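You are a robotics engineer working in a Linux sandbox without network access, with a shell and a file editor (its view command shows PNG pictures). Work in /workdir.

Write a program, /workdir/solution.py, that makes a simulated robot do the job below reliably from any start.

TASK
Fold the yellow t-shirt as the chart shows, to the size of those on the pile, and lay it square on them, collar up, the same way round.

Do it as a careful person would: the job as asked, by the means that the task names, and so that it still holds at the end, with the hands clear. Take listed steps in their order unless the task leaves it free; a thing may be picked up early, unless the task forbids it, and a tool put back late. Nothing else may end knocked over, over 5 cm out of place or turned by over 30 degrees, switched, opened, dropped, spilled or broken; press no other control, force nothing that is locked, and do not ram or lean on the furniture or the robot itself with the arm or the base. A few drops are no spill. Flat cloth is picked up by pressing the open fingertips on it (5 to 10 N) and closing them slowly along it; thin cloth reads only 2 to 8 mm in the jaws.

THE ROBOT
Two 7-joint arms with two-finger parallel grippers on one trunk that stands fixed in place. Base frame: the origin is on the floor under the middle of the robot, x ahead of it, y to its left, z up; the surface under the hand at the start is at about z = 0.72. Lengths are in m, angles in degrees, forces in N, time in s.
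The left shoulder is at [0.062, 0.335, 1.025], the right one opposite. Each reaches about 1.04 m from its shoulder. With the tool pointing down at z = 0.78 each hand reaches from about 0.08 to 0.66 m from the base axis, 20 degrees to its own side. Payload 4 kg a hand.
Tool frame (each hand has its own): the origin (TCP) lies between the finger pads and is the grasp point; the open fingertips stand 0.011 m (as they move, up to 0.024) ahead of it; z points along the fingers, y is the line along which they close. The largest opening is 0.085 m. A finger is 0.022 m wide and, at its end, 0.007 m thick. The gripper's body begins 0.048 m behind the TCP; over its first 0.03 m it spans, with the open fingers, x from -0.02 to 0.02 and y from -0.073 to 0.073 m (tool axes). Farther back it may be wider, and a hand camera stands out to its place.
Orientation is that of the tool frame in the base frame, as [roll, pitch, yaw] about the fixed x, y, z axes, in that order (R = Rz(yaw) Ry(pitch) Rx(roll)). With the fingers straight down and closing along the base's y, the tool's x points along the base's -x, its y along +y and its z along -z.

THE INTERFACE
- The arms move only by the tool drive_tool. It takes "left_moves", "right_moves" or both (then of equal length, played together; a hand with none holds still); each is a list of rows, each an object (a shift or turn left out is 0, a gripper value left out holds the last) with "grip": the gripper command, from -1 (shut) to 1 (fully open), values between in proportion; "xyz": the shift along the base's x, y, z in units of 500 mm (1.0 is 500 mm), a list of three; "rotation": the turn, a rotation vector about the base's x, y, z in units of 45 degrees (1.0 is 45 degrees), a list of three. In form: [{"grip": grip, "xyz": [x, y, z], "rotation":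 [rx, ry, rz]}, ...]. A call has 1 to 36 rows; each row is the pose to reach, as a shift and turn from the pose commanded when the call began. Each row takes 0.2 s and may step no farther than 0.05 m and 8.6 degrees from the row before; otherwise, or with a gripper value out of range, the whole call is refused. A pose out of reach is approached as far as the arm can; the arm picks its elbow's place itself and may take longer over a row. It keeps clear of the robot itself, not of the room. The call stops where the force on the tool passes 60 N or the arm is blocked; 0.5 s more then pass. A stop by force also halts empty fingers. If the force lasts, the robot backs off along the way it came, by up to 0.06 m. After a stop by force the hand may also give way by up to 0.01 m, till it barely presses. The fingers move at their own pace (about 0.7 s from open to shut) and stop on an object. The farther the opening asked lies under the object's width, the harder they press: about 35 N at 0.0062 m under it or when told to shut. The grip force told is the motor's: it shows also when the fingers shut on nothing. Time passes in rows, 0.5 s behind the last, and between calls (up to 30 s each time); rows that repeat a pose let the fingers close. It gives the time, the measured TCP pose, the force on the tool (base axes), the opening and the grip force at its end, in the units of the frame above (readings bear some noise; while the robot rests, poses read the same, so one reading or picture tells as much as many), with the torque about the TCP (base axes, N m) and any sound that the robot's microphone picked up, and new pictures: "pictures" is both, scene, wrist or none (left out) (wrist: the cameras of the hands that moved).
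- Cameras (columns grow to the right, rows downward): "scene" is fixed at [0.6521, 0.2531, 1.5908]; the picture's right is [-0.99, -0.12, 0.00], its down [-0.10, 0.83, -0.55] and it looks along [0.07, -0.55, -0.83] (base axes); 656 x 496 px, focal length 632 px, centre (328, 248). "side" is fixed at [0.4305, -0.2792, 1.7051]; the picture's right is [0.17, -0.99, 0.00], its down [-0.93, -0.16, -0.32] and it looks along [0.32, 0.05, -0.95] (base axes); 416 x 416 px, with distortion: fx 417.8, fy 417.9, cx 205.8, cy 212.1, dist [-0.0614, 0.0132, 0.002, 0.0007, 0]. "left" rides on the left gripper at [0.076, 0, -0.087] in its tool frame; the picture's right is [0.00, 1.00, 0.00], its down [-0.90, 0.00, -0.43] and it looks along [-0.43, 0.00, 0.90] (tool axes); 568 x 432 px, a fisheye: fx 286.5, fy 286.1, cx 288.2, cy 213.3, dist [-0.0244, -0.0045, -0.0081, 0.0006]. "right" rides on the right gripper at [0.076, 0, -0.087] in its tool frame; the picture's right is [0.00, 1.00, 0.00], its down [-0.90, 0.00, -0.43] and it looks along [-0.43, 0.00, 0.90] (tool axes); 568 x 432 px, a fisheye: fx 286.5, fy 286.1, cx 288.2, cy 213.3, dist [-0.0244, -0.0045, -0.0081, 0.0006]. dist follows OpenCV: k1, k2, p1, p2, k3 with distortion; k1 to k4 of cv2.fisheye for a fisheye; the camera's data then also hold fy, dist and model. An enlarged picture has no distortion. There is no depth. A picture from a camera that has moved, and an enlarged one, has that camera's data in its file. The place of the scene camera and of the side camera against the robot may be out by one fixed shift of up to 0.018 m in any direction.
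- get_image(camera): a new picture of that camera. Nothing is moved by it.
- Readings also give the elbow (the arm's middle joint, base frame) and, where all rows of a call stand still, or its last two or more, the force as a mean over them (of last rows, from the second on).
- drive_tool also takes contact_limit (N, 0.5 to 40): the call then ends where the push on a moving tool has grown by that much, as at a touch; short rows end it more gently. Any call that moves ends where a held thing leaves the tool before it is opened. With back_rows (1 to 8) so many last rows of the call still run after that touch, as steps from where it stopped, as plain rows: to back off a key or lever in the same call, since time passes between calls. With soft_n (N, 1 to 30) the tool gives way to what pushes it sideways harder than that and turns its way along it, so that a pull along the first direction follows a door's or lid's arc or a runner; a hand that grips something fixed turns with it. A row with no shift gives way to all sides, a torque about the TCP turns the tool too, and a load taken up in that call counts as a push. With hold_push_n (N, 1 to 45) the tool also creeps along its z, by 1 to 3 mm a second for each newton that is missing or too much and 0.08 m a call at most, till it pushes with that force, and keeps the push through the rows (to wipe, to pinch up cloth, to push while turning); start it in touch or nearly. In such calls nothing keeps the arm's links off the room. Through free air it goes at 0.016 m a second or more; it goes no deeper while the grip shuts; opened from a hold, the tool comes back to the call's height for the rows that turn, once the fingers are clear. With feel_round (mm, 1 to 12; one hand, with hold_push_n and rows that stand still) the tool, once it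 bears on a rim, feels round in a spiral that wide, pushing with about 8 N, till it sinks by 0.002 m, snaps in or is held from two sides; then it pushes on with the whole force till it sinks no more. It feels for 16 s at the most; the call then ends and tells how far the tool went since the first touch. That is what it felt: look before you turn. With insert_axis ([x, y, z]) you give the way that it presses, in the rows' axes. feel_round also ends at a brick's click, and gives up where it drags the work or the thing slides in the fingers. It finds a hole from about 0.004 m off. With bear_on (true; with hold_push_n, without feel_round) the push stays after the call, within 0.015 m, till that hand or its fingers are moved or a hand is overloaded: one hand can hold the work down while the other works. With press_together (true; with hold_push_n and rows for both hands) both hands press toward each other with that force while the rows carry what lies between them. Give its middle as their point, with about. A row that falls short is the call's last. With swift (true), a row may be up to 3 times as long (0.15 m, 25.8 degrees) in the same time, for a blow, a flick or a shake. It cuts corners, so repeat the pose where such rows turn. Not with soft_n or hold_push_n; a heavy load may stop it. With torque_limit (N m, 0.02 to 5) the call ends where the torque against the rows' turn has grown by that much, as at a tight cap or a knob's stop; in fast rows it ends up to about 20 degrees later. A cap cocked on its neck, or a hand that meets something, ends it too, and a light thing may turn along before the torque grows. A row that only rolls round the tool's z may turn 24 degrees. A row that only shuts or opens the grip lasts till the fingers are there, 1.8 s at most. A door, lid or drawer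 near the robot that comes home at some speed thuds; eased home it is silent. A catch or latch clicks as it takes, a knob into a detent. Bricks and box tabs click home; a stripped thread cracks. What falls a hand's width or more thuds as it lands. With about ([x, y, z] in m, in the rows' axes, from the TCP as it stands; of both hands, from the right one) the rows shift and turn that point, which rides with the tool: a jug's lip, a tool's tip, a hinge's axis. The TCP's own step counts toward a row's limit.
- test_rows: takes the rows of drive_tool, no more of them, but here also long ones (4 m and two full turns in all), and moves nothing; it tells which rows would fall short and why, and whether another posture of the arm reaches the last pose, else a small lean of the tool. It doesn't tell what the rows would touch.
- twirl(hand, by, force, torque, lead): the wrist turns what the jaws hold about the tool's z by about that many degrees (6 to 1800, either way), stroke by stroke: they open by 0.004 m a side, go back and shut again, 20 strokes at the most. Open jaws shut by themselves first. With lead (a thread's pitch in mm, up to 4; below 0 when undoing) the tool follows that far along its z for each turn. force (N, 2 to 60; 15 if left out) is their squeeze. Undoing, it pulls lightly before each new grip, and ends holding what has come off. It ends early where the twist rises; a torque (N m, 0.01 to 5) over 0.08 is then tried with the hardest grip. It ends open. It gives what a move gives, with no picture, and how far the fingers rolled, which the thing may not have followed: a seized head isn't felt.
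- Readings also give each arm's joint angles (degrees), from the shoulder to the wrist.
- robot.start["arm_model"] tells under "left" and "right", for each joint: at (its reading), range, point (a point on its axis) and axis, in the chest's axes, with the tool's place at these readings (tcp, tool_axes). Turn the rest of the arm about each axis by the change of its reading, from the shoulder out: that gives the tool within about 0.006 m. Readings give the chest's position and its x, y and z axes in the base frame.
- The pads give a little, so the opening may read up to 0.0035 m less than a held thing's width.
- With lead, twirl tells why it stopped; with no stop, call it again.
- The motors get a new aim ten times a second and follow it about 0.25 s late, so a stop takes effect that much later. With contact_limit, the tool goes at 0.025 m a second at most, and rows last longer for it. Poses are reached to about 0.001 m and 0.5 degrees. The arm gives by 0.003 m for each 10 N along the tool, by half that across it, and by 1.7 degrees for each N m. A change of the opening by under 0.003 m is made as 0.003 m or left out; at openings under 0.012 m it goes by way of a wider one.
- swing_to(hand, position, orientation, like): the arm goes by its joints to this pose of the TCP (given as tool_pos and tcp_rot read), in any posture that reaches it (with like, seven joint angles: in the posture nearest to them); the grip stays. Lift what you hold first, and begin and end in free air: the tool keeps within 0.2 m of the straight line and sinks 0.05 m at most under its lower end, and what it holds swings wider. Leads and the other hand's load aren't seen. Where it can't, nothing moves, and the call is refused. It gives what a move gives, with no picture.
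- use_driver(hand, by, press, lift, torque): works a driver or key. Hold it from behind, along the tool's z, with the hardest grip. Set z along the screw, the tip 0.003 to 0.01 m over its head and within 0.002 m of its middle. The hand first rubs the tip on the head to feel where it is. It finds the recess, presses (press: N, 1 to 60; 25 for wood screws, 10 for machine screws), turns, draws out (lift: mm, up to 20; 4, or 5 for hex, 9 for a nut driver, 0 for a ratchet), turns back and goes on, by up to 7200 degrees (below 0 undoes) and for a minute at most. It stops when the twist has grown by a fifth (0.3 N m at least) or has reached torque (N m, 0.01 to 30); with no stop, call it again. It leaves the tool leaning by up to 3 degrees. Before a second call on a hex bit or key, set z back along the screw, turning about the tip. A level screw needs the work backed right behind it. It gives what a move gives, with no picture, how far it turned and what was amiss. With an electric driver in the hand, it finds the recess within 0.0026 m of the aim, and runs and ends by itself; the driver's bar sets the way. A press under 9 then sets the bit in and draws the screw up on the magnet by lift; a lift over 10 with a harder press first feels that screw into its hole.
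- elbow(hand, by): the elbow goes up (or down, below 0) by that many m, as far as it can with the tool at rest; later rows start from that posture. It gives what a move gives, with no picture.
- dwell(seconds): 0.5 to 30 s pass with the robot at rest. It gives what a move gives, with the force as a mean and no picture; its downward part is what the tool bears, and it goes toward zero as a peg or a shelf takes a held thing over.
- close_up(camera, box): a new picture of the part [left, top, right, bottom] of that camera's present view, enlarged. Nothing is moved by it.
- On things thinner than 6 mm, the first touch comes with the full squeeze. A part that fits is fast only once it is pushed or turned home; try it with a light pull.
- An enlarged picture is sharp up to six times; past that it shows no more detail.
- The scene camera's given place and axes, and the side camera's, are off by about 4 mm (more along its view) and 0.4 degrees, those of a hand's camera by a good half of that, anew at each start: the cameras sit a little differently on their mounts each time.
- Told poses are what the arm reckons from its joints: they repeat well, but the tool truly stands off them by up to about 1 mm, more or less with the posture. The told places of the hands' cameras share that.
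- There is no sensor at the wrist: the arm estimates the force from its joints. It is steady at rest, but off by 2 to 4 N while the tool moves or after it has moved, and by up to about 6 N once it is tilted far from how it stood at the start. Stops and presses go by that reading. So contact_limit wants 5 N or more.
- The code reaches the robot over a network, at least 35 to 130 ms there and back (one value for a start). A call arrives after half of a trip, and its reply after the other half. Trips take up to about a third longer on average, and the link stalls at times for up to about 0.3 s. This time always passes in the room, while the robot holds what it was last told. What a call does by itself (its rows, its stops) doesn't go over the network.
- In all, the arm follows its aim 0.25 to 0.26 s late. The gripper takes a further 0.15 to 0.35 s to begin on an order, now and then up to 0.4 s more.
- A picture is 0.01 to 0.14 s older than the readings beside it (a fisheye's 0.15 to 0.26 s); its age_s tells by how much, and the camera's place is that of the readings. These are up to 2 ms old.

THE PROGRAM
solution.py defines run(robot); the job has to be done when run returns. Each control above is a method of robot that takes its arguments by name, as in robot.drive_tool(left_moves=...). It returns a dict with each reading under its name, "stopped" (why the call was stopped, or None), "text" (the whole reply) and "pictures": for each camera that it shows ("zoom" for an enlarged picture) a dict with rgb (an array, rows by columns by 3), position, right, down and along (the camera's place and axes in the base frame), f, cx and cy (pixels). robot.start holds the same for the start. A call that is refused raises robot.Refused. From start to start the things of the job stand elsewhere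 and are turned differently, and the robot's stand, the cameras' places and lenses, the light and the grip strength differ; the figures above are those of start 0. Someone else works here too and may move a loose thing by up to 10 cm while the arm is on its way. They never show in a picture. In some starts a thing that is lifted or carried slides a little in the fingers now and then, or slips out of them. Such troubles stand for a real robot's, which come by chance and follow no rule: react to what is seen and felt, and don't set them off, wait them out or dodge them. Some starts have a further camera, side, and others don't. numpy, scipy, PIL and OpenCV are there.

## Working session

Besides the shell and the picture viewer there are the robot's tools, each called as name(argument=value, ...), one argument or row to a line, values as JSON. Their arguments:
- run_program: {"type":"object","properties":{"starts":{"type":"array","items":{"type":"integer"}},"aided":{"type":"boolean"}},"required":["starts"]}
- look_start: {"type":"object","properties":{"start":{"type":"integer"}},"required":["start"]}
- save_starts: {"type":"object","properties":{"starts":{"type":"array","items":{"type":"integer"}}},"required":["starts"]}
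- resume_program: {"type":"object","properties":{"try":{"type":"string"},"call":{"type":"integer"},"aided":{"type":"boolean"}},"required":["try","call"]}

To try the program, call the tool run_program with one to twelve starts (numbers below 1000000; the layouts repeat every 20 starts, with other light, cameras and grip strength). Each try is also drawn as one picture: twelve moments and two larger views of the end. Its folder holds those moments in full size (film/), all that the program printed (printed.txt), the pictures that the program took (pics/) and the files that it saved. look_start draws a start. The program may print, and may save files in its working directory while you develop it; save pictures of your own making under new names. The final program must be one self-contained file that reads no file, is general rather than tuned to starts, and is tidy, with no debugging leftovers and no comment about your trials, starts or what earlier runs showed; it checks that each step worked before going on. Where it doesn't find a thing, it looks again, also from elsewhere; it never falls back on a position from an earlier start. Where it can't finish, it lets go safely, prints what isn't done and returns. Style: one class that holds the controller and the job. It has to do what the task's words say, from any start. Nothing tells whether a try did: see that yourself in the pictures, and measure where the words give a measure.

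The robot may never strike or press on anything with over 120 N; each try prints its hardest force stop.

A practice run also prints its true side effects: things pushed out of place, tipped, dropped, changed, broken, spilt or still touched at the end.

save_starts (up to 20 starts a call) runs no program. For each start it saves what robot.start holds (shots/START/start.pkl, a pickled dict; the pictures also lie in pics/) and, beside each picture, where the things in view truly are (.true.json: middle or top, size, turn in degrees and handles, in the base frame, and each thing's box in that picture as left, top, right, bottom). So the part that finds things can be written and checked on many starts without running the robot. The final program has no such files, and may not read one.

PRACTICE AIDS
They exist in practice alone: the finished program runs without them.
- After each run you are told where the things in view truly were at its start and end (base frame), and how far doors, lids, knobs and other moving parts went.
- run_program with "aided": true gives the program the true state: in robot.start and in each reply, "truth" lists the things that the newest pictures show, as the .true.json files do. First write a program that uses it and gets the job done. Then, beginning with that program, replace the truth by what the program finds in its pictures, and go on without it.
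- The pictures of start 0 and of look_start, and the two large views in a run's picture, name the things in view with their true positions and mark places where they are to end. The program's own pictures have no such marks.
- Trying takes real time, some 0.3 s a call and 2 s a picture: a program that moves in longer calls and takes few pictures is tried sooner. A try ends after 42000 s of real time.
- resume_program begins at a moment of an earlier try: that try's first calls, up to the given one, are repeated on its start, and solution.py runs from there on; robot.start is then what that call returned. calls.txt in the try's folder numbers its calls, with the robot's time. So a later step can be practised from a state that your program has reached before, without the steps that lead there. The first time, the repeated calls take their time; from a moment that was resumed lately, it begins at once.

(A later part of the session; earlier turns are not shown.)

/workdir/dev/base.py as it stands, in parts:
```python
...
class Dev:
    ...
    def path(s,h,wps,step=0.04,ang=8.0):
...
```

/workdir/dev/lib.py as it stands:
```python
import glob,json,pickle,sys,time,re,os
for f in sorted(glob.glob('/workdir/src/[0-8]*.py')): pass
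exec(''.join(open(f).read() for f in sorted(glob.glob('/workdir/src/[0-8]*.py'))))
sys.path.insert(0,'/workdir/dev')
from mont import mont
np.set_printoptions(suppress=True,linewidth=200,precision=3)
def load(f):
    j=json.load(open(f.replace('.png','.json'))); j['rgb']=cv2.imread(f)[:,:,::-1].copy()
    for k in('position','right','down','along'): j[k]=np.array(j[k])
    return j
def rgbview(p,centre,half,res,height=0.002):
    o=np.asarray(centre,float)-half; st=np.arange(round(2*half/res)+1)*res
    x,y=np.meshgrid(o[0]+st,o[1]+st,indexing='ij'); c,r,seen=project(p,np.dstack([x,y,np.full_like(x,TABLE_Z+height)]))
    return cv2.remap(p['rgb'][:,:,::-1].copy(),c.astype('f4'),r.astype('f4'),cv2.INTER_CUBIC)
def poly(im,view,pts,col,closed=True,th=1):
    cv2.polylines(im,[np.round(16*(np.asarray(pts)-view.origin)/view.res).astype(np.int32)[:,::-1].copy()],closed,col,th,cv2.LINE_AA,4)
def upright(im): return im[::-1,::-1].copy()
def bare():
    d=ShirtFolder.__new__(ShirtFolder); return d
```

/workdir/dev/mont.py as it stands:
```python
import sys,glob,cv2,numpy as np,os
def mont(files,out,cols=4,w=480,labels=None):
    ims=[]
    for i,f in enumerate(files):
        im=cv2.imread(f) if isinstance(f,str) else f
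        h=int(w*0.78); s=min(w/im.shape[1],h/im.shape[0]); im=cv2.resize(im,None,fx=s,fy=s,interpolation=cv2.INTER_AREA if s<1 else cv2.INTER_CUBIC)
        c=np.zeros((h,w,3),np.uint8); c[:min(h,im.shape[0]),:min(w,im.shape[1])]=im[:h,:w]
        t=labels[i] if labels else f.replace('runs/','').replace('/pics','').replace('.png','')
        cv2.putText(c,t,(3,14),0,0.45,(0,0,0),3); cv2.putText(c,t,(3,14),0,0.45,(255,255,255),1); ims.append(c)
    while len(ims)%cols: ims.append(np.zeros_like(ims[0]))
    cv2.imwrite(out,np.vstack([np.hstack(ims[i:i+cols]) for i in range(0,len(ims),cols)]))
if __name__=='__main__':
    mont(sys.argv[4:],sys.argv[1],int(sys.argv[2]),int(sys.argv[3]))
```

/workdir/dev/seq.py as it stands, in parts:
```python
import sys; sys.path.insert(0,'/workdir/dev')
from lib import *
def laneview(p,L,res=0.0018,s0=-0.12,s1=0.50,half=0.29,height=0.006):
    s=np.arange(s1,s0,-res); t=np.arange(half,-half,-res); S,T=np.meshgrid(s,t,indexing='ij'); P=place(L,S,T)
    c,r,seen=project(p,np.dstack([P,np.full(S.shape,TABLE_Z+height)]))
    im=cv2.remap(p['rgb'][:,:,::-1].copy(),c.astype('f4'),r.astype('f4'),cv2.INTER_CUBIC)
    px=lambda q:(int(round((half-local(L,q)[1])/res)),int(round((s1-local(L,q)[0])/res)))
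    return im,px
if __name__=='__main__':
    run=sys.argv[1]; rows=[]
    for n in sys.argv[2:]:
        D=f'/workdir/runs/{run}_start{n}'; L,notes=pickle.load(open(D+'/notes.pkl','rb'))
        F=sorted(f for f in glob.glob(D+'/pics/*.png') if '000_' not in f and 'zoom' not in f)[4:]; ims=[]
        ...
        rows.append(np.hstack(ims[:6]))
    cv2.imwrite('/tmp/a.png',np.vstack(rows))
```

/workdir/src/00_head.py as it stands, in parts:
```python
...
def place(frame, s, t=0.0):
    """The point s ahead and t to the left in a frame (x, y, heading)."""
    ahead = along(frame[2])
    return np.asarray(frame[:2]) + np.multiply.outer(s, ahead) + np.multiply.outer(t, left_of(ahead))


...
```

```bash
cd /workdir; for s in 19 18 11 12 0 7 14; do echo == $s; grep -v "^swing\|^survey\|^look_from" runs/011_start$s/log.txt | cut -c1-230 | head -40; done
```

```text
== 19
PILE (.622,-.155,4.008) EDGE (.484,.289,.108) LANE (.490,.280,.000) 0.497 SHIRT (.658,.213)
TRUTH heap open 0.24 top 0.793 own ['(.178,-.086)', '(.160,-.022)', '(.148,.018)', '(.208,-.163)'] neck (.192,.036)
pinch 13r 30s t=25 L(.655,.326,.753) F(-0,-1,-2) w39.6 J(-5,49,-8,86,9,35,-2) e0.36 R(.713,.104,.754) F(-1,1,1) w40.4 J(32,70,-6,39,6,56,-1) e-0.13
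pinch 9r 114s t=28 L(.657,.325,.726) F(2,-0,5) w3.6 J(-4,52,-8,86,10,33,-2) e0.36 R(.713,.105,.727) F(-3,2,7) w4.0 J(32,72,-6,40,6,53,-1) e-0.13
hold_up 14r 123s t=32 L(.740,.387,1.210) F(1,2,-3) w2.8 J(-34,27,-34,58,-5,59,30) e0.44 R(.740,.173,1.209) F(-1,1,2) w4.0 J(46,45,8,28,14,59,-24) e-0.12
hold_up 3r 68s t=35 L(.740,.414,1.208) F(2,-2,-3) w2.8 J(-37,29,-34,56,-7,61,33) e0.46 R(.738,.146,1.210) F(-0,2,1) w4.0 J(43,42,6,31,12,60,-21) e-0.14
  !! ['(.740,.480,1.208)', '(.740,.080,1.208)'] stopped in row 2 (right hand): the force on the tool changed by as much as was asked; the commanded pose now lies on the row's line, as far along as the tool got | left joints allow 
lay_down 31r 236s t=43 L(.483,.407,.778) F(0,1,-1) w27.6 J(-24,34,-13,118,6,21,28) e0.43 R(.484,.153,.780) F(-1,1,1) w27.6 J(66,48,16,90,10,22,-46) e-0.05
TRUTH H open 0.72 top 0.758 own ['(.234,-.163)', '(.380,.030)', '(.132,.158)', '(.042,-.130)'] neck (.043,.110)
pinch 12r 13s t=49 L(.648,.474,.753) F(1,1,-2) w39.6 J(-28,54,-18,78,10,44,51) e0.49 R(.508,.147,.752) F(-2,3,1) w40.0 J(56,58,11,66,-2,51,-49) e-0.04
pinch 9r 80s t=51 L(.646,.472,.724) F(1,2,1) w3.2 J(-28,56,-18,78,10,42,52) e0.50 R(.507,.149,.725) F(-0,2,5) w4.8 J(56,59,10,67,-2,47,-49) e-0.03
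hold_up 15r 142s t=55 L(.740,.448,1.210) F(1,0,-0) w3.2 J(-37,30,-29,53,-12,64,38) e0.46 R(.740,.111,1.210) F(-1,0,1) w4.4 J(40,42,8,28,7,66,-17) e-0.15
hold_up 2r 92s t=58 L(.740,.483,1.208) F(-0,-3,-3) w3.2 J(-40,33,-29,48,-13,68,41) e0.48 R(.740,.076,1.208) F(-1,3,3) w4.8 J(37,38,7,36,5,62,-14) e-0.18
  !! ['(.740,.520,1.208)', '(.740,.040,1.208)'] stopped in row 2 (right hand): the force on the tool changed by as much as was asked; the commanded pose now lies on the row's line, as far along as the tool got | left joints allow 
HALF 0.196
lay_down 31r 236s t=65 L(.373,.478,.776) F(-0,-0,-2) w28.4 J(-33,28,-7,128,4,20,44) e0.45 R(.373,.082,.779) F(0,2,1) w27.6 J(68,39,13,106,5,24,-42) e-0.09
TRUTH N open 0.27 top 0.067 own ['(.022,-.127)', '(.040,.082)', '(.013,.109)', '(.001,-.243)'] neck (.042,-.012)
Traceback (most recent call last):
  File "solution.py", line 790, in run
    try: trial(robot)
         ~~~~~^^^^^^^
  File "solution.py", line 783, in trial
    view,m,fr=spread(d,toe,roll,drop)
              ~~~~~~^^^^^^^^^^^^^^^^^
  File "solution.py", line 738, in spread
    a,b=widest_pair(pts); h=angle_of(a-b); a,b=corner_toward(pts,h,0.018),corner_toward(pts,h+180,0.018)
        ~~~~~~~~~~~^^^^^
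  File "solution.py", line 330, in widest_pair
    hull = cv2.convexHull(points.astype(np.float32))[:, 0].astype(float)
           ~~~~~~~~~~~~~~~~~~~~~~~~~~~~~~~~~~~~~~~~~^^^^^^
TypeError: 'NoneType' object is not subscriptable

== 18
PILE (.740,-.097,14.513) EDGE (.481,.235,.326) LANE (.485,.315,.000) 0.4839554444525862 SHIRT (.617,.310)
TRUTH heap open 0.24 top 0.793 own ['(.141,-.025)', '(.116,.037)', '(.100,.076)', '(.179,-.099)'] neck (.142,.098)
pinch 13r 30s t=25 L(.599,.421,.752) F(0,2,-0) w40.3 J(-15,45,-6,97,4,29,7) e0.41 R(.679,.208,.754) F(2,2,2) w39.5 J(40,71,-2,38,4,49,-3) e-0.08
pinch 9r 116s t=28 L(.601,.420,.726) F(1,-0,6) w3.0 J(-14,47,-5,98,4,25,7) e0.41 R(.680,.209,.728) F(-1,0,4) w4.9 J(40,73,-3,37,4,47,-2) e-0.07
hold_up 14r 113s t=32 L(.735,.420,1.210) F(-1,2,-1) w2.7 J(-36,28,-32,56,-9,62,34) e0.45 R(.736,.209,1.211) F(-1,-0,2) w4.6 J(50,47,14,28,13,55,-28) e-0.10
hold_up 3r 57s t=34 L(.735,.445,1.209) F(0,0,-0) w3.0 J(-38,29,-32,54,-9,63,36) e0.46 R(.735,.186,1.212) F(2,3,1) w4.6 J(48,45,12,27,11,58,-25) e-0.11
  !! ['(.735,.515,1.208)', '(.735,.115,1.208)'] stopped in row 2 (right hand): the force on the tool changed by as much as was asked; the commanded pose now lies on the row's line, as far along as the tool got | left joints allow 
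lay_down 30r 226s t=41 L(.477,.437,.777) F(0,2,-1) w28.1 J(-29,34,-13,117,2,22,36) e0.45 R(.479,.193,.780) F(-0,1,3) w28.5 J(72,51,21,86,4,24,-45) e-0.02
TRUTH H open 0.69 top 0.759 own ['(.234,-.181)', '(.327,.021)', '(.137,.140)', '(.029,-.131)'] neck (.045,.110)
pinch 12r 16s t=47 L(.650,.494,.752) F(-0,2,-0) w40.7 J(-29,55,-18,75,8,46,55) e0.50 R(.495,.180,.751) F(-0,1,4) w39.5 J(60,60,15,61,-6,54,-50) e-0.02
pinch 9r 69s t=49 L(.651,.494,.724) F(-2,2,2) w3.0 J(-29,58,-17,75,8,44,54) e0.51 R(.494,.181,.725) F(-1,-2,6) w4.9 J(60,62,15,62,-6,51,-50) e-0.01
hold_up 15r 171s t=54 L(.736,.483,1.210) F(0,4,-1) w3.0 J(-39,32,-28,49,-13,68,41) e0.47 R(.735,.147,1.211) F(2,-1,2) w4.6 J(45,45,14,25,4,65,-19) e-0.13
hold_up 2r 44s t=55 L(.735,.488,1.210) F(0,4,-2) w3.0 J(-39,32,-27,49,-14,68,41) e0.47 R(.735,.141,1.211) F(-0,-0,0) w4.6 J(44,44,14,26,4,65,-19) e-0.13
  !! ['(.735,.555,1.208)', '(.735,.075,1.208)'] stopped in row 1 (right hand): the force on the tool changed by as much as was asked; the commanded pose now lies on the row's line, as far along as the tool got | left joints allow 
HALF 0.165
lay_down 31r 267s t=63 L(.368,.480,.776) F(-0,1,-2) w28.5 J(-35,29,-8,128,2,21,47) e0.45 R(.369,.150,.778) F(-1,1,1) w27.7 J(80,44,21,100,4,23,-50) e-0.04
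TRUTH N open 0.39 top 0.058 own ['(.022,-.161)', '(.010,.074)', '(-.036,.162)', '(-.070,-.230)'] neck (-.070,.001)
Traceback (most recent call last):
  File "solution.py", line 790, in run
    try: trial(robot)
         ~~~~~^^^^^^^
  File "solution.py", line 783, in trial
    view,m,fr=spread(d,toe,roll,drop)
              ~~~~~~^^^^^^^^^^^^^^^^^
  File "solution.py", line 738, in spread
    a,b=widest_pair(pts); h=angle_of(a-b); a,b=corner_toward(pts,h,0.018),corner_toward(pts,h+180,0.018)
        ~~~~~~~~~~~^^^^^
  File "solution.py", line 330, in widest_pair
    hull = cv2.convexHull(points.astype(np.float32))[:, 0].astype(float)
           ~~~~~~~~~~~~~~~~~~~~~~~~~~~~~~~~~~~~~~~~~^^^^^^
TypeError: 'NoneType' object is not subscriptable

== 11
PILE (.719,-.113,19.164) EDGE (.481,.212,.329) LANE (.495,.310,.000) 0.47666057280108287 SHIRT (.664,.232)
TRUTH heap open 0.24 top 0.793 own ['(.181,-.086)', '(.139,-.034)', '(.112,-.001)', '(.239,-.145)'] neck (.145,.032)
pinch 14r 34s t=26 L(.612,.342,.752) F(1,1,1) w40.5 J(-9,46,-12,96,18,30,-14) e0.38 R(.752,.161,.756) F(-1,-1,-1) w40.5 J(33,72,-4,39,2,42,6) e-0.12
pinch 9r 102s t=29 L(.615,.341,.726) F(0,-1,6) w2.5 J(-9,49,-12,96,18,27,-13) e0.39 R(.752,.162,.729) F(0,-2,1) w4.5 J(33,73,-5,40,1,39,6) e-0.12
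hold_up 15r 149s t=33 L(.746,.416,1.210) F(1,-2,-0) w2.5 J(-40,32,-46,54,4,62,28) e0.48 R(.746,.204,1.210) F(4,-1,-4) w4.5 J(49,47,15,27,11,54,-26) e-0.10
hold_up 3r 78s t=36 L(.746,.445,1.209) F(1,-5,-0) w2.5 J(-42,34,-46,51,3,64,31) e0.49 R(.745,.176,1.209) F(2,1,-1) w4.5 J(47,45,13,29,9,57,-23) e-0.12
  !! ['(.745,.510,1.208)', '(.745,.110,1.208)'] stopped in row 2 (right hand): the force on the tool changed by as much as was asked; the commanded pose now lies on the row's line, as far along as the tool got | left joints allow 
lay_down 30r 235s t=44 L(.487,.438,.778) F(3,-0,-0) w28.5 J(-36,36,-22,117,16,20,24) e0.47 R(.489,.181,.781) F(0,-0,-2) w28.5 J(70,50,21,87,5,23,-44) e-0.03
TRUTH H open 0.63 top 0.757 own ['(.199,-.188)', '(.288,.013)', '(.136,.129)', '(.042,-.129)'] neck (.019,.117)
pinch 12r 18s t=50 L(.625,.493,.753) F(2,-1,1) w40.0 J(-36,54,-28,82,21,43,43) e0.53 R(.525,.179,.753) F(-2,-1,0) w40.0 J(56,62,13,55,-4,57,-47) e-0.02
pinch 9r 75s t=53 L(.626,.492,.724) F(-0,0,4) w2.7 J(-36,57,-27,82,22,41,43) e0.54 R(.524,.184,.725) F(-1,-1,4) w4.7 J(56,64,12,56,-4,54,-47) e-0.02
hold_up 15r 139s t=56 L(.745,.464,1.209) F(1,-2,-1) w2.7 J(-42,34,-43,49,0,66,33) e0.49 R(.746,.155,1.211) F(-0,-1,-2) w4.5 J(45,45,13,26,6,62,-20) e-0.12
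hold_up 2r 108s t=59 L(.745,.506,1.208) F(2,-5,-1) w2.7 J(-44,38,-43,43,-0,70,37) e0.51 R(.744,.115,1.208) F(0,1,-1) w4.5 J(41,42,11,30,4,63,-16) e-0.15
  !! ['(.745,.550,1.208)', '(.745,.070,1.208)'] stopped in row 2 (right hand): the force on the tool changed by as much as was asked; the commanded pose now lies on the row's line, as far along as the tool got | left joints allow 
HALF 0.187
lay_down 31r 253s t=67 L(.378,.498,.776) F(2,0,1) w27.5 J(-46,31,-19,126,14,21,37) e0.49 R(.379,.122,.781) F(-1,-1,-2) w28.5 J(75,42,18,102,3,23,-46) e-0.06
TRUTH N open 0.35 top 0.051 own ['(.147,-.114)', '(.064,.134)', '(-.024,.114)', '(.071,-.275)'] neck (.040,-.054)
Traceback (most recent call last):
  File "solution.py", line 790, in run
    try: trial(robot)
         ~~~~~^^^^^^^
  File "solution.py", line 783, in trial
    view,m,fr=spread(d,toe,roll,drop)
              ~~~~~~^^^^^^^^^^^^^^^^^
  File "solution.py", line 738, in spread
    a,b=widest_pair(pts); h=angle_of(a-b); a,b=corner_toward(pts,h,0.018),corner_toward(pts,h+180,0.018)
        ~~~~~~~~~~~^^^^^
  File "solution.py", line 330, in widest_pair
    hull = cv2.convexHull(points.astype(np.float32))[:, 0].astype(float)
           ~~~~~~~~~~~~~~~~~~~~~~~~~~~~~~~~~~~~~~~~~^^^^^^
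TypeError: 'NoneType' object is not subscriptable

== 12
PILE (.723,-.128,-7.330) EDGE (.530,.160,-.272) LANE (.535,.260,.000) 0.46181641744794305 SHIRT (.728,.228)
TRUTH heap open 0.24 top 0.793 own ['(.203,-.048)', '(.173,.011)', '(.154,.049)', '(.247,-.118)'] neck (.194,.074)
pinch 14r 30s t=26 L(.699,.336,.753) F(1,0,1) w40.0 J(-6,54,-9,75,11,42,-7) e0.37 R(.795,.129,.756) F(-1,0,-0) w40.0 J(27,73,-9,39,4,38,10) e-0.15
pinch 9r 114s t=29 L(.701,.336,.726) F(-1,-0,6) w4.4 J(-6,56,-9,75,11,39,-7) e0.37 R(.795,.131,.730) F(-1,0,2) w5.3 J(27,74,-10,40,4,34,10) e-0.15
hold_up 14r 125s t=32 L(.785,.366,1.209) F(-1,-3,-1) w4.4 J(-27,34,-33,47,1,62,25) e0.44 R(.785,.154,1.212) F(-0,-1,-2) w3.9 J(42,46,10,30,11,51,-22) e-0.13
hold_up 3r 62s t=34 L(.785,.388,1.208) F(-1,-5,0) w4.4 J(-29,35,-34,46,-0,64,27) e0.45 R(.785,.132,1.211) F(-1,2,-2) w3.9 J(40,46,8,27,9,56,-18) e-0.14
  !! ['(.785,.460,1.208)', '(.785,.060,1.208)'] stopped in row 2 (right hand): the force on the tool changed by as much as was asked; the commanded pose now lies on the row's line, as far along as the tool got | left joints allow 
lay_down 30r 243s t=42 L(.529,.382,.777) F(-1,-1,0) w28.3 J(-21,36,-14,112,7,22,23) e0.42 R(.529,.139,.778) F(-0,-0,-1) w28.1 J(61,49,16,87,5,23,-37) e-0.05
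TRUTH H open 0.61 top 0.763 own ['(.260,-.166)', '(.303,.095)', '(.178,.146)', '(.041,-.131)'] neck (.048,.115)
pinch 12r 30s t=49 L(.668,.409,.753) F(-1,-1,1) w40.5 J(-23,55,-21,77,12,44,42) e0.47 R(.541,.131,.751) F(-1,-0,-1) w40.5 J(52,59,11,63,-3,52,-46) e-0.05
pinch 9r 85s t=51 L(.669,.407,.727) F(-2,-2,8) w3.7 J(-22,57,-20,77,13,42,42) e0.47 R(.539,.133,.726) F(-1,1,3) w4.4 J(53,60,11,65,-2,48,-46) e-0.04
hold_up 15r 140s t=55 L(.786,.404,1.209) F(-1,-2,-1) w3.2 J(-28,35,-28,44,-5,66,30) e0.45 R(.784,.116,1.211) F(-2,-1,-2) w4.4 J(39,44,10,29,7,57,-17) e-0.15
hold_up 3r 80s t=57 L(.786,.427,1.208) F(-3,-5,-0) w3.7 J(-30,36,-28,42,-6,67,33) e0.46 R(.783,.093,1.210) F(-0,2,-1) w4.4 J(37,43,8,30,5,59,-14) e-0.16
  !! ['(.785,.500,1.208)', '(.785,.020,1.208)'] stopped in row 2 (right hand): the force on the tool changed by as much as was asked; the commanded pose now lies on the row's line, as far along as the tool got | left joints allow 
HALF 0.159
lay_down 32r 283s t=65 L(.418,.421,.776) F(-0,-2,0) w28.3 J(-25,30,-9,126,4,20,33) e0.42 R(.420,.100,.779) F(0,-0,-1) w28.3 J(65,42,13,100,5,25,-40) e-0.08
TRUTH N open 0.33 top 0.052 own ['(.084,-.138)', '(-.062,.089)', '(.027,.253)', '(.120,-.156)'] neck (.091,.071)
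Traceback (most recent call last):
  File "solution.py", line 790, in run
    try: trial(robot)
         ~~~~~^^^^^^^
  File "solution.py", line 783, in trial
    view,m,fr=spread(d,toe,roll,drop)
              ~~~~~~^^^^^^^^^^^^^^^^^
  File "solution.py", line 738, in spread
    a,b=widest_pair(pts); h=angle_of(a-b); a,b=corner_toward(pts,h,0.018),corner_toward(pts,h+180,0.018)
        ~~~~~~~~~~~^^^^^
  File "solution.py", line 330, in widest_pair
    hull = cv2.convexHull(points.astype(np.float32))[:, 0].astype(float)
           ~~~~~~~~~~~~~~~~~~~~~~~~~~~~~~~~~~~~~~~~~^^^^^^
TypeError: 'NoneType' object is not subscriptable

== 0
PILE (.694,-.446,-13.760) EDGE (.481,-.279,.318) LANE (.510,.040,4.000) 0.497 SHIRT (.666,-.118)
TRUTH heap open 0.24 top 0.793 own ['(.159,-.183)', '(.138,-.119)', '(.125,-.079)', '(.191,-.259)'] neck (.168,-.060)
pinch 12r 21s t=24 L(.651,-.000,.752) F(0,1,-1) w40.6 J(37,59,12,63,-6,50,-29) e0.12 R(.734,-.217,.753) F(-2,-0,2) w40.2 J(1,61,-13,60,8,52,30) e-0.33
pinch 9r 87s t=26 L(.653,-.000,.727) F(1,1,6) w3.9 J(37,61,11,63,-6,48,-29) e0.11 R(.734,-.216,.726) F(-2,-0,8) w3.5 J(1,63,-13,61,8,49,30) e-0.33
hold_up 15r 121s t=30 L(.753,.165,1.209) F(0,-0,-2) w2.7 J(13,24,1,59,-4,53,6) e0.30 R(.767,-.050,1.209) F(-3,-3,2) w3.5 J(17,32,-8,46,4,58,1) e-0.27
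hold_up 3r 65s t=32 L(.750,.195,1.209) F(0,-2,-2) w3.1 J(8,22,-0,61,-8,53,11) e0.31 R(.768,-.078,1.208) F(-3,1,2) w3.5 J(13,31,-10,49,1,57,5) e-0.29
  !! ['(.745,.257,1.208)', '(.773,-.142,1.208)'] stopped in row 2 (right hand): the force on the tool changed by as much as was asked; the commanded pose now lies on the row's line, as far along as the tool got | left joints allow
lay_down 30r 209s t=39 L(.494,.169,.777) F(0,0,-1) w28.1 J(25,34,6,114,-5,22,-0) e0.23 R(.513,-.091,.779) F(-3,-1,2) w28.5 J(29,37,0,108,4,21,-8) e-0.21
TRUTH H open 0.64 top 0.763 own ['(.261,-.194)', '(.324,.020)', '(.149,.114)', '(.044,-.137)'] neck (.044,.111)
pinch 12r 31s t=46 L(.643,.222,.752) F(0,0,-1) w40.2 J(9,49,1,86,-8,36,34) e0.29 R(.543,-.098,.753) F(-2,-2,1) w40.6 J(32,44,5,98,3,29,-27) e-0.18
pinch 9r 88s t=49 L(.642,.220,.725) F(0,0,3) w3.1 J(8,52,0,86,-9,33,35) e0.29 R(.542,-.094,.725) F(-1,0,5) w4.7 J(30,46,4,99,2,25,-26) e-0.18
hold_up 15r 149s t=52 L(.749,.215,1.210) F(0,0,-2) w2.7 J(11,22,8,62,-14,54,16) e0.30 R(.770,-.100,1.210) F(-3,-1,2) w4.7 J(11,30,-10,49,0,58,7) e-0.30
hold_up 2r 93s t=55 L(.745,.246,1.210) F(0,-2,-3) w2.7 J(6,21,7,63,-17,54,20) e0.32 R(.771,-.132,1.209) F(-4,2,3) w4.7 J(6,29,-11,51,-2,57,11) e-0.31
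  !! ['(.743,.297,1.208)', '(.776,-.182,1.208)'] stopped in row 2 (right hand): the force on the tool changed by as much as was asked; the commanded pose now lies on the row's line, as far along as the tool got | left joints allow
HALF 0.181
lay_down 31r 270s t=62 L(.382,.214,.775) F(1,1,-1) w28.1 J(29,29,12,128,-14,23,10) e0.24 R(.407,-.151,.776) F(-2,-0,1) w27.7 J(28,30,0,123,2,21,-5) e-0.23
TRUTH N open 0.33 top 0.065 own ['(-.099,-.102)', '(-.149,.108)', '(-.006,.195)', '(-.044,-.199)'] neck (-.065,.020)
Traceback (most recent call last):
  File "solution.py", line 790, in run
    try: trial(robot)
         ~~~~~^^^^^^^
  File "solution.py", line 783, in trial
    view,m,fr=spread(d,toe,roll,drop)
              ~~~~~~^^^^^^^^^^^^^^^^^
  File "solution.py", line 738, in spread
    a,b=widest_pair(pts); h=angle_of(a-b); a,b=corner_toward(pts,h,0.018),corner_toward(pts,h+180,0.018)
        ~~~~~~~~~~~^^^^^
  File "solution.py", line 330, in widest_pair
    hull = cv2.convexHull(points.astype(np.float32))[:, 0].astype(float)
           ~~~~~~~~~~~~~~~~~~~~~~~~~~~~~~~~~~~~~~~~~^^^^^^
TypeError: 'NoneType' object is not subscriptable

== 7
PILE (.645,-.344,3.564) EDGE (.479,-.030,.596) LANE (.520,.075,8.000) 0.497 SHIRT (.659,.035)
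TRUTH heap open 0.24 top 0.793 own ['(.146,-.072)', '(.131,-.007)', '(.121,.034)', '(.173,-.151)'] neck (.165,.050)
pinch 14r 36s t=26 L(.648,.149,.752) F(-0,0,-0) w40.5 J(19,51,1,81,5,38,-23) e0.23 R(.728,-.064,.752) F(-0,2,-2) w40.5 J(16,65,-11,50,8,56,16) e-0.23
pinch 9r 108s t=28 L(.649,.148,.726) F(0,-0,4) w4.0 J(19,53,0,82,5,36,-23) e0.23 R(.729,-.064,.726) F(-2,2,4) w4.0 J(16,67,-11,51,8,54,17) e-0.23
hold_up 14r 102s t=32 L(.752,.215,1.209) F(0,-2,-1) w4.0 J(2,22,-9,61,2,52,2) e0.33 R(.783,.004,1.211) F(-0,2,-3) w4.0 J(21,40,-9,32,4,64,3) e-0.24
hold_up 3r 58s t=34 L(.748,.237,1.209) F(1,-4,1) w4.0 J(-2,22,-10,63,-1,52,6) e0.34 R(.785,-.019,1.210) F(-1,6,-2) w4.0 J(17,38,-11,36,3,62,5) e-0.26
  !! ['(.740,.308,1.208)', '(.795,-.088,1.208)'] stopped in row 2 (right hand): the force on the tool changed by as much as was asked; the commanded pose now lies on the row's line, as far along as the tool got | left joints allow
lay_down 32r 230s t=42 L(.497,.197,.777) F(-0,0,0) w28.0 J(18,34,1,115,2,21,-8) e0.26 R(.532,-.049,.777) F(-1,1,-0) w28.0 J(28,40,-6,103,13,22,-15) e-0.21
TRUTH H open 0.64 top 0.76 own ['(.296,-.158)', '(.364,.070)', '(.135,.126)', '(.071,-.135)'] neck (.055,.118)
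pinch 12r 31s t=49 L(.635,.238,.752) F(0,-0,-2) w40.5 J(4,48,-6,88,1,34,23) e0.32 R(.571,-.051,.752) F(-2,2,-1) w40.5 J(29,48,-3,88,11,36,-31) e-0.18
pinch 9r 106s t=52 L(.636,.232,.727) F(-2,-2,8) w4.7 J(3,51,-7,88,1,32,25) e0.32 R(.569,-.047,.725) F(-1,3,3) w4.0 J(30,50,-2,89,11,31,-32) e-0.17
hold_up 15r 161s t=56 L(.749,.245,1.211) F(0,-0,1) w4.7 J(3,21,-2,63,-5,52,9) e0.33 R(.786,-.026,1.210) F(-2,2,-2) w4.0 J(15,38,-16,35,8,63,3) e-0.27
hold_up 3r 102s t=58 L(.744,.272,1.208) F(-0,-3,-1) w4.7 J(-1,20,-3,64,-8,52,13) e0.34 R(.789,-.053,1.209) F(-1,5,-4) w4.0 J(12,37,-17,38,6,62,6) e-0.28
  !! ['(.734,.347,1.208)', '(.801,-.128,1.208)'] stopped in row 2 (right hand): the force on the tool changed by as much as was asked; the commanded pose now lies on the row's line, as far along as the tool got | left joints allow
HALF 0.156
lay_down 31r 269s t=65 L(.383,.215,.776) F(-1,0,-0) w27.5 J(23,28,4,127,-4,22,-4) e0.26 R(.427,-.097,.775) F(-1,2,-2) w27.5 J(31,33,-3,117,8,22,-12) e-0.22
TRUTH N open 0.35 top 0.072 own ['(-.073,-.123)', '(-.076,.077)', '(-.047,.295)', '(.008,-.131)'] neck (-.009,.110)
Traceback (most recent call last):
  File "solution.py", line 790, in run
    try: trial(robot)
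         ~~~~~^^^^^^^
  File "solution.py", line 783, in trial
    view,m,fr=spread(d,toe,roll,drop)
              ~~~~~~^^^^^^^^^^^^^^^^^
  File "solution.py", line 738, in spread
    a,b=widest_pair(pts); h=angle_of(a-b); a,b=corner_toward(pts,h,0.018),corner_toward(pts,h+180,0.018)
        ~~~~~~~~~~~^^^^^
  File "solution.py", line 330, in widest_pair
    hull = cv2.convexHull(points.astype(np.float32))[:, 0].astype(float)
           ~~~~~~~~~~~~~~~~~~~~~~~~~~~~~~~~~~~~~~~~~^^^^^^
TypeError: 'NoneType' object is not subscriptable

== 14
PILE (.697,.067,-31.291) EDGE (.474,.288,-.188) LANE (.530,.515,-20.000) 0.497 SHIRT (.653,.418)
TRUTH heap open 0.24 top 0.793 own ['(.169,-.055)', '(.112,-.020)', '(.074,.000)', '(.243,-.089)'] neck (.094,.044)
pinch 15r 32s t=24 L(.600,.522,.752) F(-1,-0,0) w39.6 J(-32,49,-14,88,7,37,38) e0.50 R(.741,.341,.761) F(-1,-3,-0) w39.6 J(59,82,32,41,3,8,-42) e0.02
pinch 9r 115s t=27 L(.600,.522,.724) F(1,-1,4) w4.8 J(-32,52,-14,88,7,34,38) e0.51 R(.741,.344,.733) F(-2,-2,4) w6.4 J(60,86,36,39,2,7,-46) e0.03
hold_up 15r 143s t=31 L(.802,.530,1.213) F(0,2,1) w4.4 J(-48,57,-48,27,-22,74,68) e0.59 R(.729,.330,1.212) F(-2,-4,2) w6.4 J(73,69,72,29,8,36,-70) e0.04
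hold_up 4r 75s t=33 L(.811,.551,1.211) F(0,-2,1) w4.8 J(-51,60,-53,30,-27,70,75) e0.62 R(.718,.308,1.212) F(-0,-1,-0) w6.4 J(74,66,68,29,7,42,-65) e0.04
  !! ['(.833,.617,1.211)', '(.697,.242,1.210)'] stopped in row 2 (left hand): the force on the tool changed by as much as was asked; the commanded pose now lies on the row's line, as far along as the tool got | left joints allow a
lay_down 29r 234s t=41 L(.564,.634,.780) F(0,1,0) w28.3 J(-64,56,-32,81,-6,44,89) e0.65 R(.484,.400,.783) F(-0,-3,1) w28.3 J(92,85,62,40,-12,46,-73) e0.09
TRUTH H open 0.61 top 0.769 own ['(.267,-.168)', '(.346,.076)', '(.195,.149)', '(.024,-.133)'] neck (.045,.109)
pinch 16r 22s t=50 L(.714,.607,.753) F(0,-1,1) w39.6 J(-35,72,-24,35,9,72,81) e0.57 R(.479,.388,.758) F(-2,-4,-1) w40.0 J(89,82,54,41,-13,46,-66) e0.09
pinch 9r 66s t=52 L(.715,.605,.725) F(-1,0,3) w4.4 J(-35,74,-23,36,9,70,82) e0.57 R(.477,.391,.729) F(-0,-2,1) w4.0 J(88,85,54,38,-13,46,-69) e0.09
hold_up 16r 137s t=56 L(.817,.573,1.214) F(-1,3,2) w4.0 J(-50,66,-56,23,-29,73,78) e0.63 R(.713,.287,1.213) F(-1,-5,0) w4.0 J(75,73,82,27,8,48,-76) e0.06
hold_up 4r 113s t=59 L(.835,.622,1.211) F(1,-1,2) w3.6 J(-52,68,-57,25,-31,66,81) e0.64 R(.694,.237,1.210) F(0,-1,-0) w3.2 J(77,60,70,35,-2,52,-56) e0.02
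  !! ['(.847,.655,1.211)', '(.683,.204,1.210)'] stopped in row 3 (right hand): the force on the tool changed by as much as was asked; the commanded pose now lies on the row's line, as far along as the tool got | left joints allow 
HALF 0.197
lay_down 30r 266s t=67 L(.495,.739,.746) F(-0,-0,1) w28.3 J(-73,63,-28,71,-6,53,102) e0.69 R(.368,.363,.744) F(-0,-3,-0) w27.9 J(84,77,12,34,26,66,-92) e0.08
  !! ['(.487,.740,.780)', '(.353,.370,.781)'] None | right hand out of reach, approached as far as the arm can: row 29 (row 29: the arm would meet the other arm; short by 0.009 m and 0.0 degrees) left joints allow a turn about the
SETBACK an arm fell short
let_go 5r 37s t=70 L(.494,.739,.795) F(1,-1,1) w40.4 J(-73,59,-29,71,-7,58,100) e0.67 R(.368,.364,.795) F(0,-1,0) w40.0 J(84,73,12,34,26,70,-89) e0.07
TRUTH N open 0.73 top 0.744 own ['(.207,-.177)', '(.256,.115)', '(-.060,.247)', '(-.013,-.160)'] neck (-.082,.065)
pinch 15r 11s t=78 L(.587,.730,.751) F(-1,-1,0) w40.4 J(-49,63,-18,56,7,61,74) e0.62 R(.485,.370,.759) F(-1,-2,-0) w40.0 J(78,76,18,38,30,52,-84) e0.07
pinch 9r 44s t=80 L(.587,.729,.724) F(-3,-3,4) w3.6 J(-49,65,-18,57,7,57,74) e0.62 R(.484,.370,.728) F(-2,-1,2) w2.3 J(79,79,19,38,30,50,-87) e0.07
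hold_up 18r 103s t=84 L(.826,.598,1.213) F(1,2,1) w3.6 J(-52,74,-60,24,-40,71,89) e0.65 R(.703,.262,1.212) F(-2,-3,-2) w2.3 J(69,59,33,29,46,56,-76) e0.01
hold_up 3r 51s t=86 L(.836,.621,1.213) F(1,-1,1) w3.2 J(-54,71,-58,28,-40,65,88) e0.65 R(.693,.237,1.212) F(1,-0,1) w2.9 J(67,54,27,30,41,59,-68) e-0.02
  !! ['(.847,.655,1.211)', '(.683,.204,1.210)'] stopped in row 2 (right hand): the force on the tool changed by as much as was asked; the commanded pose now lies on the row's line, as far along as the tool got | left joints allow 
HALF 0.197
lay_down 30r 174s t=93 L(.494,.739,.744) F(-1,-1,0) w27.9 J(-73,64,-28,70,-6,54,102) e0.69 R(.369,.363,.743) F(-1,-2,-0) w28.3 J(84,76,15,35,23,65,-91) e0.08
  !! ['(.487,.740,.780)', '(.353,.370,.781)'] None | right hand out of reach, approached as far as the arm can: row 29 (row 29: the arm would meet the other arm; short by 0.009 m and 0.0 degrees) left joints allow a turn about the
SETBACK an arm fell short
let_go 5r 37s t=95 L(.494,.739,.793) F(-1,1,0) w40.0 J(-73,59,-29,70,-7,59,100) e0.68 R(.369,.363,.794) F(-1,-2,-0) w40.4 J(84,72,15,35,23,69,-88) e0.07
TRUTH N open 0.51 top 0.742 own ['(.109,-.235)', '(.164,.066)', '(-.081,.228)', '(.026,-.233)'] neck (.064,.012)
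pinch 14r 13s t=103 L(.557,.670,.753) F(0,-0,-1) w40.0 J(-49,55,-18,75,8,48,65) e0.59 R(.482,.298,.753) F(-0,-0,-0) w39.6 J(62,70,3,37,11,64,-57) e0.02
pinch 9r 66s t=106 L(.557,.669,.724) F(-2,-3,4) w3.6 J(-49,58,-18,76,8,45,65) e0.60 R(.482,.297,.725) F(-1,-0,2) w2.3 J(62,72,3,37,11,61,-58) e0.02
hold_up 16r 102s t=110 L(.827,.600,1.213) F(1,1,1) w3.6 J(-52,67,-54,24,-32,69,79) e0.64 R(.703,.258,1.213) F(-2,-4,-0) w2.0 J(69,59,35,27,40,57,-72) e0.01
hold_up 2r 63s t=113 L(.847,.655,1.210) F(1,1,0) w3.6 J(-54,70,-57,26,-35,61,84) e0.65 R(.684,.204,1.211) F(-1,-3,-0) w0.0 J(64,50,26,29,30,65,-58) e-0.04
  !! ['(.847,.655,1.211)', '(.683,.204,1.210)'] stopped in row 2 (right hand): the held thing left the tool; the commanded pose is now the measured one | left joints allow a turn about the tool's z of: [90.0, -260.0] right joints 
SETBACK the cloth slipped from the fingers
let_go 14r 92s t=117 L(.624,.598,.774) F(1,-1,1) w3.6 J(-50,56,-25,75,-4,46,79) e0.60 R(.550,.390,.780) F(-2,-4,-1) w0.0 J(81,82,33,38,35,43,-94) e0.08
let_go 5r 32s t=120 L(.624,.598,.824) F(-0,-0,-0) w40.4 J(-50,52,-25,73,-4,51,78) e0.59 R(.548,.392,.829) F(-1,-4,-0) w40.0 J(81,78,32,39,35,44,-90) e0.08
TRUTH N open 0.28 top 0.79 own ['(.273,.186)', '(.214,.205)', '(.026,.173)', '(.247,.114)'] neck (.140,.091)
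```

```bash
cd /workdir; cat > dev/seq2.py <<'E'
import sys; sys.path.insert(0,'/workdir/dev')
from lib import *
from seq import laneview
def sheet(D,first=0,last=99,cols=4,res=0.0014,out='/tmp/a.png',s0=-0.12,s1=0.5,half=0.29):
    L,pile,notes=pickle.load(open(D+'/notes.pkl','rb'))[:3]
    Z=sorted(glob.glob(D+'/pics/*zoom.png')); ims=[]
    for i,f in enumerate(Z):
        if i<first or i>last or i>=len(notes): continue
        n=notes[i]; fr=n.get('frame',L)
        if n['tag'] in('end',) and 'frame' not in n: fr=np.append(place(pile,-0.2),pile[2])
        im,px=laneview(load(f),fr,res,s0,s1,half); im=np.clip(im*(150/np.percentile(im[...,0],80)),0,255).astype('u1')
        for q in n['spots']: cv2.circle(im,px(q),4,(0,0,255),1)
        cv2.putText(im,f"{D[-9:]} {i} {n['tag']}",(3,14),0,0.5,(0,0,0),1); ims.append(im)
    while len(ims)%cols: ims.append(ims[0]*0)
    im=np.vstack([np.hstack(ims[i:i+cols]) for i in range(0,len(ims),cols)])
    if out: cv2.imwrite(out,im)
    return im
if __name__=='__main__':
    a=sys.argv; sheet('/workdir/runs/'+a[1],*map(int,a[2:5]))
E
python3 dev/seq2.py 011_start1 0 11 4
```

```text
(no output)
```

View /tmp/a.png

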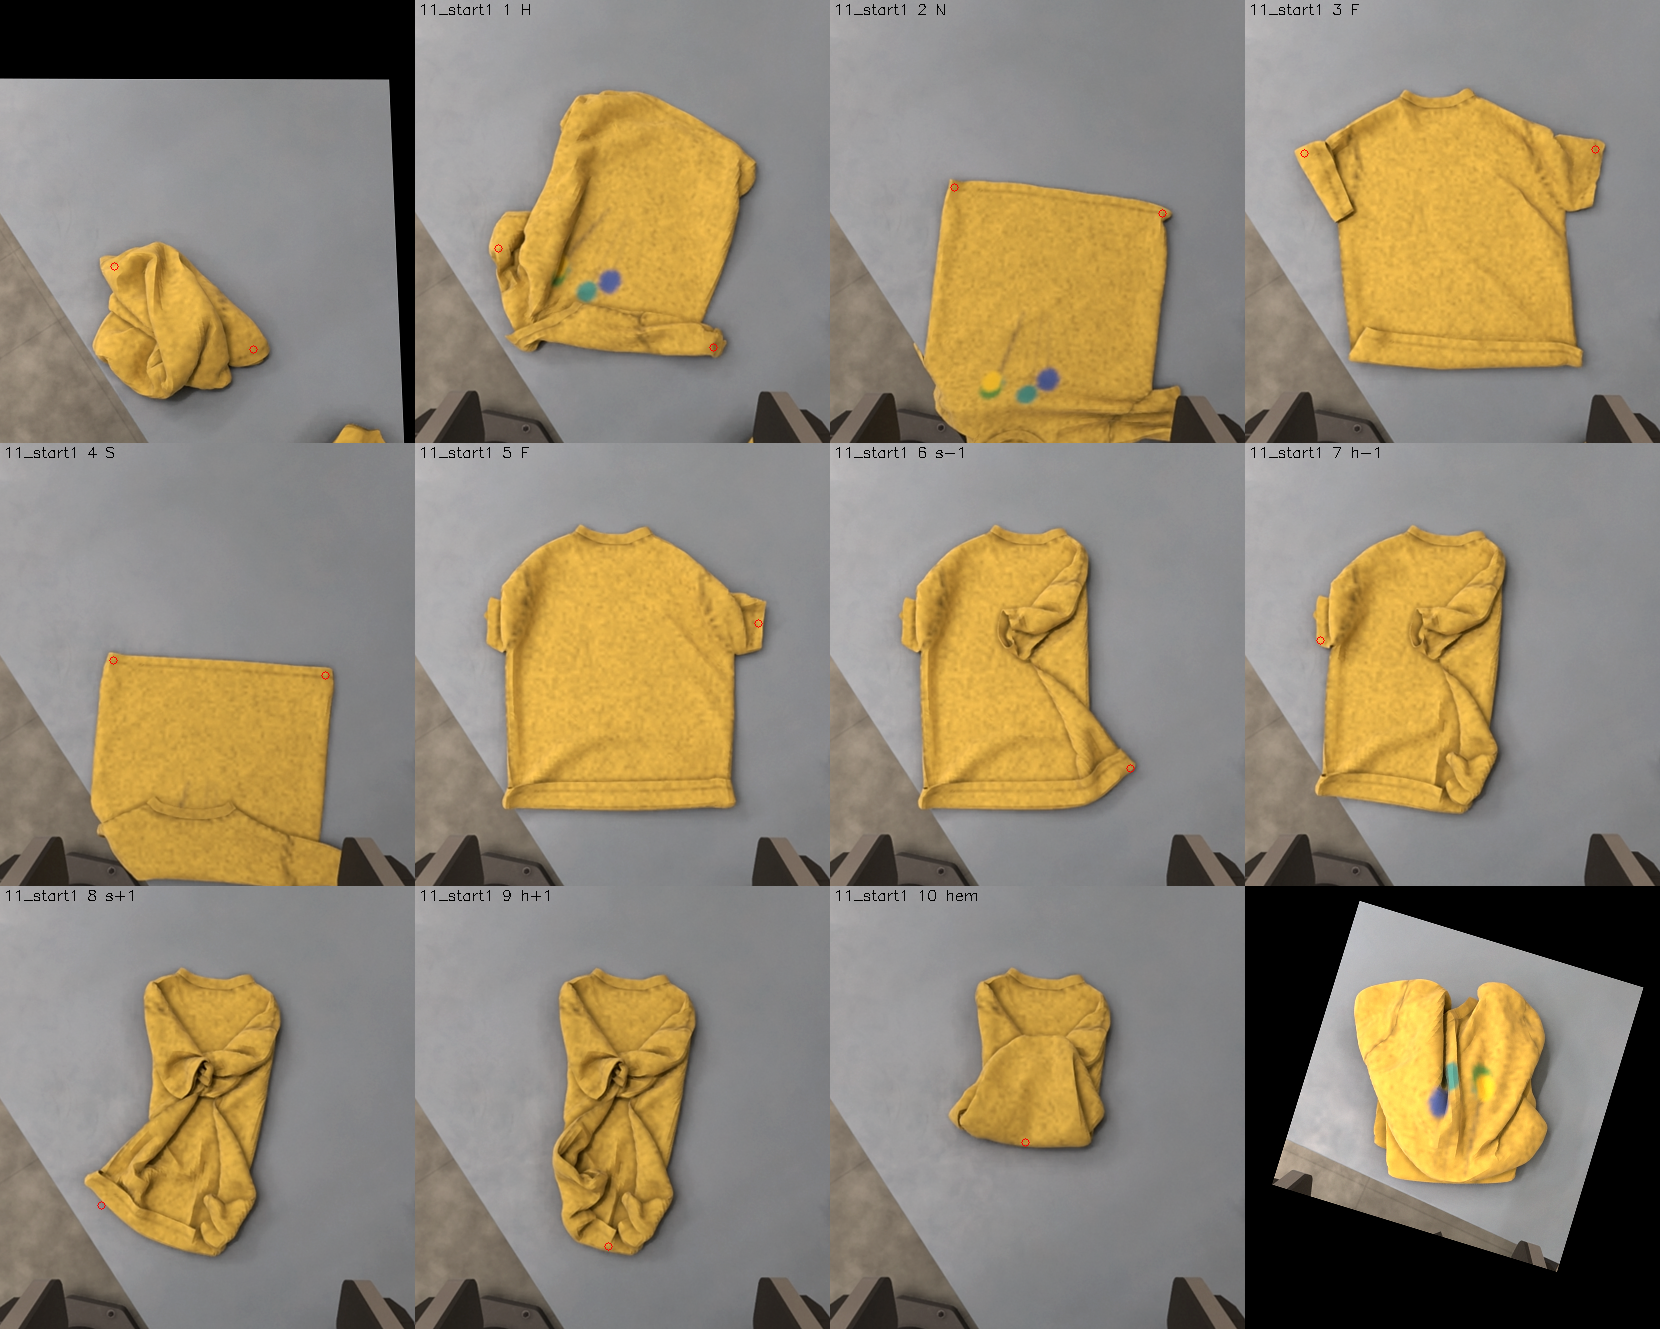

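```bash
cd /workdir; python3 dev/mont.py /tmp/b.png 2 800 runs/011_start1/pics/112_right.png runs/011_start1/pics/117_scene.png runs/011_start1/pics/120_right.png runs/011_start1/film/11_248s.png; python3 dev/mont.py /tmp/c.png 4 420 runs/011_start1/film/*.png
```

```text
(no output)
```

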